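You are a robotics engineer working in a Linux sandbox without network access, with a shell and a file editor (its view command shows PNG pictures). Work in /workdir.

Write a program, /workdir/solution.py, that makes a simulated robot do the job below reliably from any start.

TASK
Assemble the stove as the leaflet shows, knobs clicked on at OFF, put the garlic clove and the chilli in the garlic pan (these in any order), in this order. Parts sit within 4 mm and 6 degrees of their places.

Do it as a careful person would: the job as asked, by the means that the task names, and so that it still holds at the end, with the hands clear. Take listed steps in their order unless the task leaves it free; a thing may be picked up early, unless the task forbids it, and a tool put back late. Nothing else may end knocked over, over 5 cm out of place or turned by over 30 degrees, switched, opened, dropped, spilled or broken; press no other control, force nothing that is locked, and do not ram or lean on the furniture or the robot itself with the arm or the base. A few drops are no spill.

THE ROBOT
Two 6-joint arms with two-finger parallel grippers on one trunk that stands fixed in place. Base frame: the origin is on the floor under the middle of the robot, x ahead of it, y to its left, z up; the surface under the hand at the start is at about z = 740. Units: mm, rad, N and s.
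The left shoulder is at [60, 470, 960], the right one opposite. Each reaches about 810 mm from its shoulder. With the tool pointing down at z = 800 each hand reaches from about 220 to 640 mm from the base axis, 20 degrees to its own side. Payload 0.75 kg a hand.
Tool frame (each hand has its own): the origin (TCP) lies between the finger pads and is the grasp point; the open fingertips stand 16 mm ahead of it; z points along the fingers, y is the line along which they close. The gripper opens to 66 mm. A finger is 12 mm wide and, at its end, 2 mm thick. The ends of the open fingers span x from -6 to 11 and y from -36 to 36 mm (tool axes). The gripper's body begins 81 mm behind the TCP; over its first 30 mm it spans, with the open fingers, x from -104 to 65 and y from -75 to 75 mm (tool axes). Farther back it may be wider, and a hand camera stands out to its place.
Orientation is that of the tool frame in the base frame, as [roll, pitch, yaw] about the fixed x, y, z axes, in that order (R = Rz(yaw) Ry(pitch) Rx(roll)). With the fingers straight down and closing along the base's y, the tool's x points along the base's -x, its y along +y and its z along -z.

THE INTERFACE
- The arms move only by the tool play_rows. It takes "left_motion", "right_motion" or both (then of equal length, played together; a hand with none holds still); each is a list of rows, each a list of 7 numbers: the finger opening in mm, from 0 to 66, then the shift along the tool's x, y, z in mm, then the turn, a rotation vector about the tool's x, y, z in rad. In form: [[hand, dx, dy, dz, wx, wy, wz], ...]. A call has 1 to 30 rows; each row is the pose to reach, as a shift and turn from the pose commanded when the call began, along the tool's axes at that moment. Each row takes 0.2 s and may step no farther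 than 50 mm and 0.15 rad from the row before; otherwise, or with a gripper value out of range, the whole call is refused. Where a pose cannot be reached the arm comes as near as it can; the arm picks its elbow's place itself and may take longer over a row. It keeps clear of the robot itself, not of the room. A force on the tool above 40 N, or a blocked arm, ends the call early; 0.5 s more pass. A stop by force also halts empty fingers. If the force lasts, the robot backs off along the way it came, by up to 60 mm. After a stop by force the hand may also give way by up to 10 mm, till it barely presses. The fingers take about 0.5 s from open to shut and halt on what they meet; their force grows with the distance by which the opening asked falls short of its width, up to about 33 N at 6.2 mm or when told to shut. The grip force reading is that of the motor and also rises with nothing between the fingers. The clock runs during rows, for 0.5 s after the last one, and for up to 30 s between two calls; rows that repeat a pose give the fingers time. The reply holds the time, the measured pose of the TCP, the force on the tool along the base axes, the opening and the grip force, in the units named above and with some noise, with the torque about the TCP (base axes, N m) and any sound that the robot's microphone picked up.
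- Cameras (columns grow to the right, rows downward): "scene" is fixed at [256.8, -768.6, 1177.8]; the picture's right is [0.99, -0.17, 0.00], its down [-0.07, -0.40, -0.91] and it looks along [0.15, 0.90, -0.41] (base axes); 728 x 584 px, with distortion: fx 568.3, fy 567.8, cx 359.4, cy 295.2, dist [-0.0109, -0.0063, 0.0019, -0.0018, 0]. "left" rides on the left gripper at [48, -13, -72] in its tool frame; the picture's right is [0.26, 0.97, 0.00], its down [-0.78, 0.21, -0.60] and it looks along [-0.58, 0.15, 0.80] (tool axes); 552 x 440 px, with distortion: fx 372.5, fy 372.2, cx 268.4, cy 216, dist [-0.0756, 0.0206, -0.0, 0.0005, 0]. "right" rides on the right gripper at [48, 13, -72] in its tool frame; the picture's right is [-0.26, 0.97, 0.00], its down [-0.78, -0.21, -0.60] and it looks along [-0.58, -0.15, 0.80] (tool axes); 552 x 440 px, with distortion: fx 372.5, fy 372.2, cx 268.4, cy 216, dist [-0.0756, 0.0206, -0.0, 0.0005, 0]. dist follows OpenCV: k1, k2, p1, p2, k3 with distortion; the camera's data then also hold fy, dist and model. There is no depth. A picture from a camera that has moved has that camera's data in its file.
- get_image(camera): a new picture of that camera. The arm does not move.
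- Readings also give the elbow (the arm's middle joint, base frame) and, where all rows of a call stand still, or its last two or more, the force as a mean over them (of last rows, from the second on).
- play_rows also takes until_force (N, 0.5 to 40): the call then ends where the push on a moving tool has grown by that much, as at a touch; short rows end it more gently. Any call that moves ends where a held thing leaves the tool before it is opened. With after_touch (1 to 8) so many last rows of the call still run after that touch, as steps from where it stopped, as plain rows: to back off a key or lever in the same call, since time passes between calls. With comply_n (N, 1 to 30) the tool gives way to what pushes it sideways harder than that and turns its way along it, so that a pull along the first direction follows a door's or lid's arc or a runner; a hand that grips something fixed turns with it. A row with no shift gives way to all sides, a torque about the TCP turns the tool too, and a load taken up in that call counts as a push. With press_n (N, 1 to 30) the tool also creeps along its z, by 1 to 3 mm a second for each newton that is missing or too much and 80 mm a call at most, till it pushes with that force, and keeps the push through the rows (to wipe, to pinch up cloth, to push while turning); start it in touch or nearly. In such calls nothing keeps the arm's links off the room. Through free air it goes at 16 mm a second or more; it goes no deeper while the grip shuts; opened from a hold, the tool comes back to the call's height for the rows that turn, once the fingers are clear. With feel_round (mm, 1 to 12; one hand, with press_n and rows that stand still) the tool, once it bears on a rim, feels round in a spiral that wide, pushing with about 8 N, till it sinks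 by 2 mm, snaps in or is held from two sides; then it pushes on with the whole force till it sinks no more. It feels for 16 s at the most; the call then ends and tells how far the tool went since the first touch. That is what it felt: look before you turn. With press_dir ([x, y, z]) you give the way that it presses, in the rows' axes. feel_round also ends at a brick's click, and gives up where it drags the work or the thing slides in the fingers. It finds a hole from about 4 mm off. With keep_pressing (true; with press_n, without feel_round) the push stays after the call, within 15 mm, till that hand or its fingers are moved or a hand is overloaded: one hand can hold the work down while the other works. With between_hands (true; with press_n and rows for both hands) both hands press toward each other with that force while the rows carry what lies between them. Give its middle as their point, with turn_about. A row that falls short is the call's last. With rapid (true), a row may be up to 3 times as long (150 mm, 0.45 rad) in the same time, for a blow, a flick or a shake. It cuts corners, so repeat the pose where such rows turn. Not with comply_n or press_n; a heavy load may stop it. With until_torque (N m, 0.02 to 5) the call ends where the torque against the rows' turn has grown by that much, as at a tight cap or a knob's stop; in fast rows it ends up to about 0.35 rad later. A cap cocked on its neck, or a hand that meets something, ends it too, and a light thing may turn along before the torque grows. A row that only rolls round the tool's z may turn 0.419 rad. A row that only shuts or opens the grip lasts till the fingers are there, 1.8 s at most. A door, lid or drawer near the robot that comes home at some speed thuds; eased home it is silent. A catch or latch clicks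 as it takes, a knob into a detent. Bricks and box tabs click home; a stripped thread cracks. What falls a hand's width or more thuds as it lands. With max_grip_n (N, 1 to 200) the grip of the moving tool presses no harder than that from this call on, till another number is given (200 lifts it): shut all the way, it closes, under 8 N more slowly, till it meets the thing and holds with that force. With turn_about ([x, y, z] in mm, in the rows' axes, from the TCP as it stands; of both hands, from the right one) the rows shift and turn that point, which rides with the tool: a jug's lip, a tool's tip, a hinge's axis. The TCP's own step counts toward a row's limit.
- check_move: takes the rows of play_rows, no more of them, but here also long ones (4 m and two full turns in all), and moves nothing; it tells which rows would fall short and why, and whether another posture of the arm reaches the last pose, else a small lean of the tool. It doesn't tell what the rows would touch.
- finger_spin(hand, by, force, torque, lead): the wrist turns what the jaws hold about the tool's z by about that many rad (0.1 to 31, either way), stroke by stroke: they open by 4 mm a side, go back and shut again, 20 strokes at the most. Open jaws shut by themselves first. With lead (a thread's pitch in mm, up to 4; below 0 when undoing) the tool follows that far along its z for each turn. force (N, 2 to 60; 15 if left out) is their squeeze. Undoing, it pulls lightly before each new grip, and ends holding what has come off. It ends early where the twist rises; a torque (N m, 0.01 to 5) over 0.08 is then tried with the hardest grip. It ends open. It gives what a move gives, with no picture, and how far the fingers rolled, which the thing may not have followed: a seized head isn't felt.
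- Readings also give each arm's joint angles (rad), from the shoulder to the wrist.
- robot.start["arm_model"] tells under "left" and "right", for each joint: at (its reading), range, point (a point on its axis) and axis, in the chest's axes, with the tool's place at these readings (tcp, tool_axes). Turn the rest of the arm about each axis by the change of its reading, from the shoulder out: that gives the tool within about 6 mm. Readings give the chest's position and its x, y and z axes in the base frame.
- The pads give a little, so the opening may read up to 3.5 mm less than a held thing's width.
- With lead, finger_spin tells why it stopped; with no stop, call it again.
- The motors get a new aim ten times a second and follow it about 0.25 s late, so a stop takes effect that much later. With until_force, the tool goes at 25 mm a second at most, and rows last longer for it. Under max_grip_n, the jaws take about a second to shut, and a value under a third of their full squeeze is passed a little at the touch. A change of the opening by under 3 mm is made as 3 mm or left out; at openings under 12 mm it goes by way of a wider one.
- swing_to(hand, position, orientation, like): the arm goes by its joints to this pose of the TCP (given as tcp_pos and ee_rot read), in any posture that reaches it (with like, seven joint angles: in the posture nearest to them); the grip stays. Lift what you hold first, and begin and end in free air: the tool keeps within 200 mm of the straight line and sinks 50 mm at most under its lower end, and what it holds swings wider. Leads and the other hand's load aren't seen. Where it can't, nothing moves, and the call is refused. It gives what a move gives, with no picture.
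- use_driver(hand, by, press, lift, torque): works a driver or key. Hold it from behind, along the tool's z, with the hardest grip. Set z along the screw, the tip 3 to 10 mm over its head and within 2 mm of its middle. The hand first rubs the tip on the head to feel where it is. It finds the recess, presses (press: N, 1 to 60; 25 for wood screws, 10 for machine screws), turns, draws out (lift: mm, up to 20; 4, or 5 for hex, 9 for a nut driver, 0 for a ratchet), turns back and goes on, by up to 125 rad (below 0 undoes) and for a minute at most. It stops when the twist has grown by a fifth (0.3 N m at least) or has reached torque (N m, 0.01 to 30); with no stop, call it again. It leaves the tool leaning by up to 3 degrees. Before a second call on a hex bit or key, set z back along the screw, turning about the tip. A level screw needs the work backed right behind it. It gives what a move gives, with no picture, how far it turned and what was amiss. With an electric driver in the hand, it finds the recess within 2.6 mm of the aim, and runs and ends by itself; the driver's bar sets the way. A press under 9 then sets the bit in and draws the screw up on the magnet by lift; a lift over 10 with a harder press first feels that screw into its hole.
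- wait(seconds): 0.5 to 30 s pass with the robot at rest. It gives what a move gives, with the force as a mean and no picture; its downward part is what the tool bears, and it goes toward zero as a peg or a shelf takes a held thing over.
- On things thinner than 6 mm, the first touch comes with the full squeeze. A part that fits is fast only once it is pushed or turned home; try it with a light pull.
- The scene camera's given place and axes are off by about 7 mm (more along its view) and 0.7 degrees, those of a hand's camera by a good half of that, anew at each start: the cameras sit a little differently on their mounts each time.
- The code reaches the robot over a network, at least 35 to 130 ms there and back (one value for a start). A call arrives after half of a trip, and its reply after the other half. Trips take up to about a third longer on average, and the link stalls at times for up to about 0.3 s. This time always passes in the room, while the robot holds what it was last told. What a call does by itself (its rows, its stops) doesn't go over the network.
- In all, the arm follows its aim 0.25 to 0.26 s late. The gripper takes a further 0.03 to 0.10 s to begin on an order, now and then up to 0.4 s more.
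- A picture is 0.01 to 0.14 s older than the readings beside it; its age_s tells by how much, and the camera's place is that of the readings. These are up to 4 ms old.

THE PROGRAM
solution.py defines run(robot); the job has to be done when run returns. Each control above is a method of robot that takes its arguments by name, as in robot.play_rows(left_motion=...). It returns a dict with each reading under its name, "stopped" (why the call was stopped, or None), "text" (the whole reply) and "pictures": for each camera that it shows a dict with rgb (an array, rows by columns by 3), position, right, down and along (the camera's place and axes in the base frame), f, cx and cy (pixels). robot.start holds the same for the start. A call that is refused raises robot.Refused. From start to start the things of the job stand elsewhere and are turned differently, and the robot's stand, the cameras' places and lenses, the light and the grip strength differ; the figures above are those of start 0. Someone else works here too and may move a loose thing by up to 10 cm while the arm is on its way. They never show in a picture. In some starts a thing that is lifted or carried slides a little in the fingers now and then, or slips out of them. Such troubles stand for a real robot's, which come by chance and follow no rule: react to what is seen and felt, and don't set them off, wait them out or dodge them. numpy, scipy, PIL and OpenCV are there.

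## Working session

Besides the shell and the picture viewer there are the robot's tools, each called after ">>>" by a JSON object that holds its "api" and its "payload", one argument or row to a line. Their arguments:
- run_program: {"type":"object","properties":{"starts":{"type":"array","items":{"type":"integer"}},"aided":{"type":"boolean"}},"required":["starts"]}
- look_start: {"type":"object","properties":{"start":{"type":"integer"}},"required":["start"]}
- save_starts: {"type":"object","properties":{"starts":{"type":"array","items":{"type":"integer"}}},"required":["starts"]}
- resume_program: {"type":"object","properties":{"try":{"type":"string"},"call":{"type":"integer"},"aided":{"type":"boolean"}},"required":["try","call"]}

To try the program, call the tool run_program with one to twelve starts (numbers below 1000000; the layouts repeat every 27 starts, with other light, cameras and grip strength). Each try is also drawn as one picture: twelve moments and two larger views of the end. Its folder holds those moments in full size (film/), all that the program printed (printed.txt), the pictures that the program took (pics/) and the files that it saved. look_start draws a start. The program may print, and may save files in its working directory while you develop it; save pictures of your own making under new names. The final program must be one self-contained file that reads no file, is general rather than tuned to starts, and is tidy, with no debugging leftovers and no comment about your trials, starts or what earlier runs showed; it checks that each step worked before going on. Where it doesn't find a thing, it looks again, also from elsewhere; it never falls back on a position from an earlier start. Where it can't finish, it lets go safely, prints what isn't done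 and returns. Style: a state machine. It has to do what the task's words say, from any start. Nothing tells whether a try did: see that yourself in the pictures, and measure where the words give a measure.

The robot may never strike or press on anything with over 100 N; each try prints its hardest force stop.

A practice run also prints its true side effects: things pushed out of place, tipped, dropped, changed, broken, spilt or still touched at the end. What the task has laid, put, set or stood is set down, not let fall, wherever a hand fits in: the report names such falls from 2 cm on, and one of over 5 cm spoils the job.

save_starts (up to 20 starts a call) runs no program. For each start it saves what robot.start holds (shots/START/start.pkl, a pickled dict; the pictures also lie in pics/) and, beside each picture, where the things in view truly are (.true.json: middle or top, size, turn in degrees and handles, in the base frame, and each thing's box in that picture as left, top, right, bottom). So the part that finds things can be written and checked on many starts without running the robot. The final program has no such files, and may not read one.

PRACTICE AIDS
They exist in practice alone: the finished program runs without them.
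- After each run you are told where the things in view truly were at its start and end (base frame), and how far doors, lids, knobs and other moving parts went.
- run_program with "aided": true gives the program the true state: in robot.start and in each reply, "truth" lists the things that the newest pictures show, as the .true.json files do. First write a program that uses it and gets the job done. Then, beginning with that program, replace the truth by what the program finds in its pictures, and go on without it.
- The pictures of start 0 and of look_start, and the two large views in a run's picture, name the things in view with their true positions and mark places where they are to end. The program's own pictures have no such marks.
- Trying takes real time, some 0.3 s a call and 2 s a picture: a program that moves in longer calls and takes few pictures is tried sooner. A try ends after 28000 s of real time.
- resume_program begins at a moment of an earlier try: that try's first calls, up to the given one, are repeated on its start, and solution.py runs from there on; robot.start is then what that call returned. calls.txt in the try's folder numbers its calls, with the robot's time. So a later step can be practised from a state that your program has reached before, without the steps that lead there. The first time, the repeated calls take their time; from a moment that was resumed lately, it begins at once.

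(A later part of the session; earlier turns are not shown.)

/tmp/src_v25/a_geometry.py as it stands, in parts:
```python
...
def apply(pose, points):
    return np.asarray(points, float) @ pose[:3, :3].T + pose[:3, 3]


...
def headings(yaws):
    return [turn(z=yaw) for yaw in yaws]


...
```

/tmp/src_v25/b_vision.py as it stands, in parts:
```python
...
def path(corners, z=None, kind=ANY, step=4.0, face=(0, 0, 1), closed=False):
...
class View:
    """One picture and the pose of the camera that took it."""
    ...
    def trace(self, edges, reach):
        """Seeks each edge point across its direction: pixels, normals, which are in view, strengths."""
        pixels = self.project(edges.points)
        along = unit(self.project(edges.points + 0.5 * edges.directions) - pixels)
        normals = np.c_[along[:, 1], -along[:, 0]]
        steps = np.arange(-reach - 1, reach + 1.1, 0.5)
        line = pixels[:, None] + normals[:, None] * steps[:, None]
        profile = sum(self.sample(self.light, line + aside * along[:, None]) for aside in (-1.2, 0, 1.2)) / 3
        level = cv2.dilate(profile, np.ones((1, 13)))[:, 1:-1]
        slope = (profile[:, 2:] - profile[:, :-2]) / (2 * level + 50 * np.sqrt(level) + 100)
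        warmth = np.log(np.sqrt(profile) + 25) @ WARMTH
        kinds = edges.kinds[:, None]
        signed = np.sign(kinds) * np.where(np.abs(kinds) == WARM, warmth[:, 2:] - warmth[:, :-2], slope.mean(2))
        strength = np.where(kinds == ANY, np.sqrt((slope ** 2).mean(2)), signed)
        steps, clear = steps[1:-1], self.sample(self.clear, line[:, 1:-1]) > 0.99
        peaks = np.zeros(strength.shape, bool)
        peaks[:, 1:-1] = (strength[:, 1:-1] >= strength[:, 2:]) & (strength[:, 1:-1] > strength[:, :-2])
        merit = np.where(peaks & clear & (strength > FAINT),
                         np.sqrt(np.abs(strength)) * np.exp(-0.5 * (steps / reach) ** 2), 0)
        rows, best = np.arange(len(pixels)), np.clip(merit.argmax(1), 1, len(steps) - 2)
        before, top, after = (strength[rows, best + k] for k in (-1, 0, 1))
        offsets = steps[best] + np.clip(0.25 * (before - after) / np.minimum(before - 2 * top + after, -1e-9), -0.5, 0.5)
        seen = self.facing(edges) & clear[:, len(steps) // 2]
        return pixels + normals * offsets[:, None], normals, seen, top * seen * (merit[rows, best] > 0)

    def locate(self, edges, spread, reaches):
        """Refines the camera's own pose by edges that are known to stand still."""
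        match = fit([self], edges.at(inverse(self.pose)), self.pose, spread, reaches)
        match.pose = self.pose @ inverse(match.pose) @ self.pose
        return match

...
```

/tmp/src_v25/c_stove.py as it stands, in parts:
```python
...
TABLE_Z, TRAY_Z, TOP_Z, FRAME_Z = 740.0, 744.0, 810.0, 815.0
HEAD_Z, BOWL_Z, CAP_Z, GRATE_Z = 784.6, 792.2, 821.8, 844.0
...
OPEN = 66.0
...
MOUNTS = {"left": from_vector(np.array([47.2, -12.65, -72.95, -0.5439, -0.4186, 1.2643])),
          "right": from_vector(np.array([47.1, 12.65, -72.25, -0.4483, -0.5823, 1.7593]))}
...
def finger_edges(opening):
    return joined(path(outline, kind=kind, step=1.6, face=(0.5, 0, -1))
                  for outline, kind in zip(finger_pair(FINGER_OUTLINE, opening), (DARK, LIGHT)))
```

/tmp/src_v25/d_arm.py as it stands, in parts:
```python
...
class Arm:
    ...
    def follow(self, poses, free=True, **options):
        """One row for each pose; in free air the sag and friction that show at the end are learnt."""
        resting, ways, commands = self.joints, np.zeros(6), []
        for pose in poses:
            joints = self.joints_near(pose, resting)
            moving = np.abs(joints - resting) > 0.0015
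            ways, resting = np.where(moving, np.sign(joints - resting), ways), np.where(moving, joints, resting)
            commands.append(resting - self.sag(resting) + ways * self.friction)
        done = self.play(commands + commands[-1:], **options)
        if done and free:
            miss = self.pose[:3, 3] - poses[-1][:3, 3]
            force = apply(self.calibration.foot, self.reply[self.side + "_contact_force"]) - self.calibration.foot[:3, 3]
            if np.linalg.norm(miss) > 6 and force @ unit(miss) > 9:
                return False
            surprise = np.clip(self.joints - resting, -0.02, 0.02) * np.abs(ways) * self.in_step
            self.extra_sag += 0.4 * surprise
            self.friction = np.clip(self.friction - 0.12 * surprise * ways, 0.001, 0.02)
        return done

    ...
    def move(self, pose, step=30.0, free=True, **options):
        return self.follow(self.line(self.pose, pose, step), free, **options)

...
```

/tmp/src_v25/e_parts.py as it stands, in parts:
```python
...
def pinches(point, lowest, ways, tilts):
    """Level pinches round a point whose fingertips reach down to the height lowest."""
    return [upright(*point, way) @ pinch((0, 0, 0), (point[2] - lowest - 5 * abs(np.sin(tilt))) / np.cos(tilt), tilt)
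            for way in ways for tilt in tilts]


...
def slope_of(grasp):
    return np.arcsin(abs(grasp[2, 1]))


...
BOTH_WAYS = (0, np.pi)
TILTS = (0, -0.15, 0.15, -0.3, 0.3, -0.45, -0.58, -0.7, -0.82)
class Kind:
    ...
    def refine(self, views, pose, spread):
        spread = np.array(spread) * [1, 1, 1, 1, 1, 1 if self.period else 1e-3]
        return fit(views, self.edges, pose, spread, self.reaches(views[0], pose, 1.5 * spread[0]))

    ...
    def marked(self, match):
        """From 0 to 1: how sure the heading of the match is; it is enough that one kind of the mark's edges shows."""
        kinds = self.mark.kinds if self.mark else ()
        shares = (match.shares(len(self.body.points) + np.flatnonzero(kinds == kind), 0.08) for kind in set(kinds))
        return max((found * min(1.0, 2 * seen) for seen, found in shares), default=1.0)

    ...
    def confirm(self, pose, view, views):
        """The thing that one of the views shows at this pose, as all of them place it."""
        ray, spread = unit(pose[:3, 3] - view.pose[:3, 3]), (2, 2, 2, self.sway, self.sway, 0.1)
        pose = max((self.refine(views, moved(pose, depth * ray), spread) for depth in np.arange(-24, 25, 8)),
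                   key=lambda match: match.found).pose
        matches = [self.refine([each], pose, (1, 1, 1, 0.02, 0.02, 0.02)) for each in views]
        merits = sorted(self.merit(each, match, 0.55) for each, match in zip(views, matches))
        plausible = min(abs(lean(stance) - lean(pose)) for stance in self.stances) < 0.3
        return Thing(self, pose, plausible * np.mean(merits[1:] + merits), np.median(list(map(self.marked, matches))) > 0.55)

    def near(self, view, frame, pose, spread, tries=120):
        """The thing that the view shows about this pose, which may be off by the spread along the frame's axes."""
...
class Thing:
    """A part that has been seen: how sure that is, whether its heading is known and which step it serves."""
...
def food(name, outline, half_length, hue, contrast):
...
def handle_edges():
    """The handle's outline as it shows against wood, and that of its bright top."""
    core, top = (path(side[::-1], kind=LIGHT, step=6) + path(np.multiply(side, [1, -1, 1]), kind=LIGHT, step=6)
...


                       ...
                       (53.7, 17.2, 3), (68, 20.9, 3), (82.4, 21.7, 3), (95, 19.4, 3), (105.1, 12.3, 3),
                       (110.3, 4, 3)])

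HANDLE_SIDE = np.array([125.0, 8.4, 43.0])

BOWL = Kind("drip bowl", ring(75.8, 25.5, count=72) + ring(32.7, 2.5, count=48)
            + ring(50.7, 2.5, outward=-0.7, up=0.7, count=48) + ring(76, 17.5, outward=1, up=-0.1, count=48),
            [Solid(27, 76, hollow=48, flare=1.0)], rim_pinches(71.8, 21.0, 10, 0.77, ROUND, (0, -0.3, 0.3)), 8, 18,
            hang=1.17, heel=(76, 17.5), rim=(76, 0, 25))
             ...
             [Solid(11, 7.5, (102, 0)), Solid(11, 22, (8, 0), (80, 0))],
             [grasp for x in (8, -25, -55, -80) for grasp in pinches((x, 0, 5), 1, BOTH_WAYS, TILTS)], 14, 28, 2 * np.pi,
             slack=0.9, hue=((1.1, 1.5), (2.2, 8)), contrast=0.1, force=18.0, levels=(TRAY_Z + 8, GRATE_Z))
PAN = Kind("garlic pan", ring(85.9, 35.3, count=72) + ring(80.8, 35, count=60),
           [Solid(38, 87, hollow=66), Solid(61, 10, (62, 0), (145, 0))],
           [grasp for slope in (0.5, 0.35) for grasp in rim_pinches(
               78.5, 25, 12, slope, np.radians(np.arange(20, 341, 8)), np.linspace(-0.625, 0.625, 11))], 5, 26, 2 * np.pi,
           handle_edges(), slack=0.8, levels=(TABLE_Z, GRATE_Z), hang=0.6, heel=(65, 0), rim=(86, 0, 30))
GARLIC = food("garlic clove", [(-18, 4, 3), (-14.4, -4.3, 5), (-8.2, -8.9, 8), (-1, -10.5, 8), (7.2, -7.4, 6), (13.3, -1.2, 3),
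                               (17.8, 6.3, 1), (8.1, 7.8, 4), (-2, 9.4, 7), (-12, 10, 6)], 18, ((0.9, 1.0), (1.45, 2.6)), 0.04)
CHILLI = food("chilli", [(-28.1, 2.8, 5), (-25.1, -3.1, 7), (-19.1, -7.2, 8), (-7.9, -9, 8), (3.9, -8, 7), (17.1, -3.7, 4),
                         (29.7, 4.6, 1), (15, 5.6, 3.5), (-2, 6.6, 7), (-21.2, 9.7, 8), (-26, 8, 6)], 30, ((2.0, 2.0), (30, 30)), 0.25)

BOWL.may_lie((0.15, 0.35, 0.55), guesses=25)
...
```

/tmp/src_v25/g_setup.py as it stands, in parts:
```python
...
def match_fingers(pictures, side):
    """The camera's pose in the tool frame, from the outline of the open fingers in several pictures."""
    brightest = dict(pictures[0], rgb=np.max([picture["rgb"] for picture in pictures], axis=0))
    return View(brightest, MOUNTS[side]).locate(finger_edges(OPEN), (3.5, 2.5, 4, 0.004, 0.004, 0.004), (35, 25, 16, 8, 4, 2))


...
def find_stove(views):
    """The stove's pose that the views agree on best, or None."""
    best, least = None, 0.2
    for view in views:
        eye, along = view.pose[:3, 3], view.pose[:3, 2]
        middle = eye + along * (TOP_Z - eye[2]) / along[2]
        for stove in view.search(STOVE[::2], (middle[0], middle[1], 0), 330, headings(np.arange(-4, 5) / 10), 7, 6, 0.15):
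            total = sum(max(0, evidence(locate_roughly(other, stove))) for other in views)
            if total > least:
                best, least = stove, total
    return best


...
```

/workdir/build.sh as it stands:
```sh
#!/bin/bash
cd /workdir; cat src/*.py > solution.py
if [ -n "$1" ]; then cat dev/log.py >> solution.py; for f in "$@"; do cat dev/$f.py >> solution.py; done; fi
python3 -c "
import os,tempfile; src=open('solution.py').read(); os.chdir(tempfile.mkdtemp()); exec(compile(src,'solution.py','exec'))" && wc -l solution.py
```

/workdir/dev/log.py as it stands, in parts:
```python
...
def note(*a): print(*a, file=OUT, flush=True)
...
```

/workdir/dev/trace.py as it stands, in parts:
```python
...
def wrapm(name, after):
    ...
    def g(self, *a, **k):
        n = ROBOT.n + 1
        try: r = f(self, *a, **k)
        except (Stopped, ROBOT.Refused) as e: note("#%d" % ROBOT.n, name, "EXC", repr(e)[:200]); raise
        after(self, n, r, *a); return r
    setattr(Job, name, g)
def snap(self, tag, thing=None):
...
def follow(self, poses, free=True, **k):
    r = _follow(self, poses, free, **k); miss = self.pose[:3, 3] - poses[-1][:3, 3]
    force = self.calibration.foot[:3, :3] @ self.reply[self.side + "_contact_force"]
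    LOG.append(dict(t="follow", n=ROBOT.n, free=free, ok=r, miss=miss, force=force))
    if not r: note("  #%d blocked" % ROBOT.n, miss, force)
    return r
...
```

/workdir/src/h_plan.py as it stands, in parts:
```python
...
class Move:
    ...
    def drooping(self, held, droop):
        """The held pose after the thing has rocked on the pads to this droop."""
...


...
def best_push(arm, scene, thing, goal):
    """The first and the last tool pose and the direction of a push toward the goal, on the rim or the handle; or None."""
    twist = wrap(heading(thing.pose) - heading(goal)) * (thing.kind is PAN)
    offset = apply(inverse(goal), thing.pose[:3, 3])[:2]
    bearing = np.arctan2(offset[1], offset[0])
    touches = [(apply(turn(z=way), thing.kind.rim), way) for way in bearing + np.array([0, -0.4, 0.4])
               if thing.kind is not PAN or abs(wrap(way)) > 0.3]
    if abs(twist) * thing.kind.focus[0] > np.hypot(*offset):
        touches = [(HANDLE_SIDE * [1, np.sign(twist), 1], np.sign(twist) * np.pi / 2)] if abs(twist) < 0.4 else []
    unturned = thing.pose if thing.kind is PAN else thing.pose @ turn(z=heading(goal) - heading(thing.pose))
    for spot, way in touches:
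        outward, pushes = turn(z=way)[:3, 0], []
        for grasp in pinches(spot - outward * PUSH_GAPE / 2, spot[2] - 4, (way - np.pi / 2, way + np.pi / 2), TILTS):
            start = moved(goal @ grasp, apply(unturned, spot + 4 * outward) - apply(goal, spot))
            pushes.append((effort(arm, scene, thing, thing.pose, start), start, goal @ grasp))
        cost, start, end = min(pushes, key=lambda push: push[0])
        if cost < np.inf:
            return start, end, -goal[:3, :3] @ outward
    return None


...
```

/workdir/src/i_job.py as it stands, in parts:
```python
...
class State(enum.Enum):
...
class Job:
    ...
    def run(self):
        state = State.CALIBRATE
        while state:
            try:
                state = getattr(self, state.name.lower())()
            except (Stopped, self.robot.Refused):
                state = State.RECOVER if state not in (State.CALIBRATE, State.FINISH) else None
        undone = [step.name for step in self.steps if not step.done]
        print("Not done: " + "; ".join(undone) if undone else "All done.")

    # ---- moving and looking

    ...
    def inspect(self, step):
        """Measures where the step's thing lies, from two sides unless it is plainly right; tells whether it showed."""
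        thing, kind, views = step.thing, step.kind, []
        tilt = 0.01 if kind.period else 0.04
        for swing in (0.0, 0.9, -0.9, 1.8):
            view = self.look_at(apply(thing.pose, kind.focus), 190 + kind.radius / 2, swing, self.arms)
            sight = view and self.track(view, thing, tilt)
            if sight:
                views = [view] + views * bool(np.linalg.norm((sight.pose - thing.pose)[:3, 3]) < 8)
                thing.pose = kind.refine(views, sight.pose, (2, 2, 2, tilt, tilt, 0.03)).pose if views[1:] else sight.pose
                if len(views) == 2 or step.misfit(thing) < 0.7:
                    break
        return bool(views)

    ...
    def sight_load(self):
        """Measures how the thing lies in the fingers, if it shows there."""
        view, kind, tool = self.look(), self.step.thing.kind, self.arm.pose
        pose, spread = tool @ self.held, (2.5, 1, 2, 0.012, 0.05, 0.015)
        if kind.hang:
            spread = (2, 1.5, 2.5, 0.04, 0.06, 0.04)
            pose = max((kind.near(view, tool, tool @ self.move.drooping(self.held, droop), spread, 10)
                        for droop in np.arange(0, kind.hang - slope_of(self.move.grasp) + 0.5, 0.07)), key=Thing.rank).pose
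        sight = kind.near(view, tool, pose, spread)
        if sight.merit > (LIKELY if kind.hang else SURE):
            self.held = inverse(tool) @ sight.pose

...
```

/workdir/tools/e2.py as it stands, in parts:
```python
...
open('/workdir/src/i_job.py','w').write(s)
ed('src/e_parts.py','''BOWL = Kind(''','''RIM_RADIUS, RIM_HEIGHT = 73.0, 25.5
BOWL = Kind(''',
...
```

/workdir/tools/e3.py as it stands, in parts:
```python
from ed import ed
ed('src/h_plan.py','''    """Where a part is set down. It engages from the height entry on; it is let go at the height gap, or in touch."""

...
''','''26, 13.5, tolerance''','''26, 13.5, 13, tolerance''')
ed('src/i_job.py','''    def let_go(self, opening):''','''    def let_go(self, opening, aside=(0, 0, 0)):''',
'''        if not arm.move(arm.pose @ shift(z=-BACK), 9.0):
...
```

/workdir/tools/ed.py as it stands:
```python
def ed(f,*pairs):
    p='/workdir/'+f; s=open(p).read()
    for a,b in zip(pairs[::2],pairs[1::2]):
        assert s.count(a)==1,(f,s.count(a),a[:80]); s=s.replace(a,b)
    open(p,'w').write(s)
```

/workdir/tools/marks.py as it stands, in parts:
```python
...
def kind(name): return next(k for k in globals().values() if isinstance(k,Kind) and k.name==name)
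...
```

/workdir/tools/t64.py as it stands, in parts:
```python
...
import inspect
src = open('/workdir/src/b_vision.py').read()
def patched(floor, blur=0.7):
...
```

```bash
cd /workdir; cp -r src /tmp/src_v28; python - <<'E'
import sys; sys.path.insert(0,'tools')
from ed import ed
ed('src/b_vision.py',
'''        offsets = steps[best] + np.clip(0.25 * (before - after) / np.minimum(before - 2 * top + after, -1e-9), -0.5, 0.5)
''','''        bend = np.minimum(before - 2 * top + after, -1e-9)
        offsets = steps[best] + np.clip(0.25 * (before - after) / bend, -0.5, 0.5)
''')
ed('src/d_arm.py',
'''            force = apply(self.calibration.foot, self.reply[self.side + "_contact_force"]) - self.calibration.foot[:3, 3]
''','''            force = self.calibration.foot[:3, :3] @ self.reply[self.side + "_contact_force"]
''')
ed('src/e_parts.py',
'''        return Thing(self, pose, plausible * np.mean(merits[1:] + merits), np.median(list(map(self.marked, matches))) > 0.55)
''','''        headed = np.median([self.marked(match) for match in matches]) > 0.55
        return Thing(self, pose, plausible * np.mean(merits[1:] + merits), headed)
''',
'''                       (110.3, 4, 3)])

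HANDLE_SIDE = np.array([125.0, 8.4, 43.0])
''','''                       (110.3, 4, 3)])
GARLIC_OUTLINE = [(-18, 4, 3), (-14.4, -4.3, 5), (-8.2, -8.9, 8), (-1, -10.5, 8), (7.2, -7.4, 6), (13.3, -1.2, 3),
                  (17.8, 6.3, 1), (8.1, 7.8, 4), (-2, 9.4, 7), (-12, 10, 6)]
CHILLI_OUTLINE = [(-28.1, 2.8, 5), (-25.1, -3.1, 7), (-19.1, -7.2, 8), (-7.9, -9, 8), (3.9, -8, 7), (17.1, -3.7, 4),
                  (29.7, 4.6, 1), (15, 5.6, 3.5), (-2, 6.6, 7), (-21.2, 9.7, 8), (-26, 8, 6)]
HANDLE_SIDE = np.array([125.0, 8.4, 43.0])
''',
'''             [grasp for x in (8, -25, -55, -80) for grasp in pinches((x, 0, 5), 1, BOTH_WAYS, TILTS)], 14, 28, 2 * np.pi,
             slack=0.9, hue=((1.1, 1.5), (2.2, 8)), contrast=0.1, force=18.0, levels=(TRAY_Z + 8, GRATE_Z))
''','''             [grasp for x in (8, -25, -55, -80) for grasp in pinches((x, 0, 5), 1, BOTH_WAYS, TILTS)], 14, 28,
             2 * np.pi, slack=0.9, hue=((1.1, 1.5), (2.2, 8)), contrast=0.1, force=18.0, levels=(TRAY_Z + 8, GRATE_Z))
''',
'''               78.5, 25, 12, slope, np.radians(np.arange(20, 341, 8)), np.linspace(-0.625, 0.625, 11))], 5, 26, 2 * np.pi,
           handle_edges(), slack=0.8, levels=(TABLE_Z, GRATE_Z), hang=0.6, heel=(65, 0), rim=(86, 0, 30))
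GARLIC = food("garlic clove", [(-18, 4, 3), (-14.4, -4.3, 5), (-8.2, -8.9, 8), (-1, -10.5, 8), (7.2, -7.4, 6), (13.3, -1.2, 3),
                               (17.8, 6.3, 1), (8.1, 7.8, 4), (-2, 9.4, 7), (-12, 10, 6)], 18, ((0.9, 1.0), (1.45, 2.6)), 0.04)
CHILLI = food("chilli", [(-28.1, 2.8, 5), (-25.1, -3.1, 7), (-19.1, -7.2, 8), (-7.9, -9, 8), (3.9, -8, 7), (17.1, -3.7, 4),
                         (29.7, 4.6, 1), (15, 5.6, 3.5), (-2, 6.6, 7), (-21.2, 9.7, 8), (-26, 8, 6)], 30, ((2.0, 2.0), (30, 30)), 0.25)
''','''               78.5, 25, 12, slope, np.radians(np.arange(20, 341, 8)), np.linspace(-0.625, 0.625, 11))], 5, 26,
           2 * np.pi, handle_edges(), slack=0.8, levels=(TABLE_Z, GRATE_Z), hang=0.6, heel=(65, 0), rim=(86, 0, 30))
GARLIC = food("garlic clove", GARLIC_OUTLINE, 18, ((0.9, 1.0), (1.45, 2.6)), 0.04)
CHILLI = food("chilli", CHILLI_OUTLINE, 30, ((2.0, 2.0), (30, 30)), 0.25)
''')
ed('src/g_setup.py',
'''    return View(brightest, MOUNTS[side]).locate(finger_edges(OPEN), (3.5, 2.5, 4, 0.004, 0.004, 0.004), (35, 25, 16, 8, 4, 2))
''','''    spread = (3.5, 2.5, 4, 0.004, 0.004, 0.004)
    return View(brightest, MOUNTS[side]).locate(finger_edges(OPEN), spread, (35, 25, 16, 8, 4, 2))
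''',
'''    best, least = None, 0.2
''','''    best, least, stances = None, 0.2, headings(np.arange(-4, 5) / 10)
''','330, headings(np.arange(-4, 5) / 10), 7,','330, stances, 7,')
ed('src/h_plan.py',
'"""The first and the last tool pose and the direction of a push toward the goal, on the rim or the handle; or None."""',
'"""The first and last tool pose and the direction of a push toward the goal, on rim or handle; or None."""')
ed('src/i_job.py',
'''                thing.pose = kind.refine(views, sight.pose, (2, 2, 2, tilt, tilt, 0.03)).pose if views[1:] else sight.pose
''','''                thing.pose = (kind.refine(views, sight.pose, (2, 2, 2, tilt, tilt, 0.03)) if views[1:] else sight).pose
''',
'''            pose = max((kind.near(view, tool, tool @ self.move.drooping(self.held, droop), spread, 10)
                        for droop in np.arange(0, kind.hang - slope_of(self.move.grasp) + 0.5, 0.07)), key=Thing.rank).pose
''','''            droops = np.arange(0, kind.hang - slope_of(self.move.grasp) + 0.5, 0.07)
            pose = max((kind.near(view, tool, tool @ self.move.drooping(self.held, droop), spread, 10)
                        for droop in droops), key=Thing.rank).pose
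''',
'''                state = State.RECOVER if state not in (State.CALIBRATE, State.FINISH) else None
''','''                state = State.RECOVER if state not in (State.CALIBRATE, State.FINISH) else None
            except Exception as fault:
                print(f"Fault in {state.name}: {fault!r}")
                state = State.FINISH if state is not State.FINISH else None
''')
E
./build.sh; awk 'length>120 {print FILENAME":"FNR": "length}' src/*.py; cat dev/log.py | head -80; cat tools/ev.py
```

```text
1956 solution.py


# ================= development harness
import pickle, time, traceback
np.set_printoptions(precision=1, suppress=True, linewidth=200)
LOG = []; OUT = open("out.txt", "w")
def note(*a): print(*a, file=OUT, flush=True)
class Proxy:
    def __init__(s, robot): s.r = robot; s.start = robot.start; s.Refused = robot.Refused; s.n = 0; s.truth = robot.start.get("truth"); s.clock = 0
    def __getattr__(s, name):
        def call(**kw):
            s.n += 1
            o = getattr(s.r, name)(**kw); s.truth = o.get("truth") or s.truth; s.clock = o.get("clock", s.clock)
            LOG.append(dict(t="call", n=s.n, name=name, kw=kw, o={k: v for k, v in o.items() if k != "pictures"}))
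            for p in o.get("pictures", {}).values(): p["n"] = s.n
            if o.get("stopped") or "press_n" in kw or "sound" in o.get("text", "") or "out of reach" in o.get("text", ""):
                note("  #%d" % s.n, name, "STOP" if o.get("stopped") else "", [l[:230] for l in o["text"].split("\n") if "out of" in l or not l.startswith(("left", "right", "chest", "clock", "truth", "stops so"))])
            return o
        return call
_view = Arm.view
def _logged_view(self, picture, joints):
    v = _view(self, picture, joints); v.n = picture.get("n", 0)
    LOG.append(dict(t="view", n=v.n, side=self.side, pose=v.pose, mount=self.calibration.mount, width=self.width, joints=joints, foot=self.calibration.foot))
    return v
Arm.view = _logged_view
def dev(main, robot):
    global ROBOT
    ROBOT = Proxy(robot); t0 = time.process_time()
    try: main(ROBOT)
    except Exception: note(traceback.format_exc()); print("CRASH", traceback.format_exc()[-300:])
    finally: note("cpu", round(time.process_time() - t0)); pickle.dump(LOG, open("log.pkl", "wb"))
"""Non-routine events of a run: ev.py 18 [starts]"""
import sys,glob,re
n=int(sys.argv[1]); only=[int(a) for a in sys.argv[2:]]
for d in sorted(glob.glob(f'/workdir/runs/{n:03d}_start*'),key=lambda d:int(d.split('start')[1])):
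    st=int(d.split('start')[1])
    if only and st not in only: continue
    print('\n==',st,end=''); last=''; shown=''; nones=0
    for l in open(d+'/out.txt'):
        l=l.rstrip()
        m=re.search(r'PLAN (.*) try (\d+) (\w+) cost (\S+) tilt (\d+)',l)
        if m: last='[%s t%s %s %s]'%(' '.join(w for w in m.group(1).split() if w in 'bowl head cap support knob spoon pan garlic chilli large small'.split())[:12],m.group(2),m.group(3)[0],m.group(5)); continue
        if re.search(r'STOP|DROP|EXAMINE|LOST|SKIP|FAILED|SEEK FIN|TRY_AG|MISSED|NONE|blocked|Trace|Error|out of|push 10|REVIEW CH|-> State|JUDGE|RELOCATE T|CENTRE|UNSEEN|heard: th',l) and 'State.REVIEW' not in l and 'EXC' not in l:
            if 'EXAMINE' in l and '-> None' in l:
                nones+=1
                if nones>2: print(' .',end=''); continue
            else: nones=0
            l=re.sub(r'the commanded pose is now the measured one|stopped |play_rows |State\.|track d\[[^]]*\]|load d\[[^]]*\]|\.\d(?=[ |)\]])','',l).strip()
            l=re.sub(r'DROP .* by (\S+) (\([^|]*)\|.*',r'DROP \2)',l); l=re.sub(r'EXAMINE .* -> (g)',r'EX \1',l); l=re.sub(r'push 10.*','feel',l); l=re.sub(r'(PLAN -> \w+).*',r'\1',l)
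            print('\n'+last if last!=shown else ';',l[:400 if 'JUDGE' in l else 120],end=''); shown=last
```

```bash
cd /workdir; python - <<'E'
import sys; sys.path.insert(0,'tools')
from ed import ed
ed('dev/trace.py','''repr(e)[:200]); raise
''','''repr(e)[:200]); raise
        except Exception: note(traceback.format_exc()); raise
''')
E
./build.sh trace
```

```text
2075 solution.py
```

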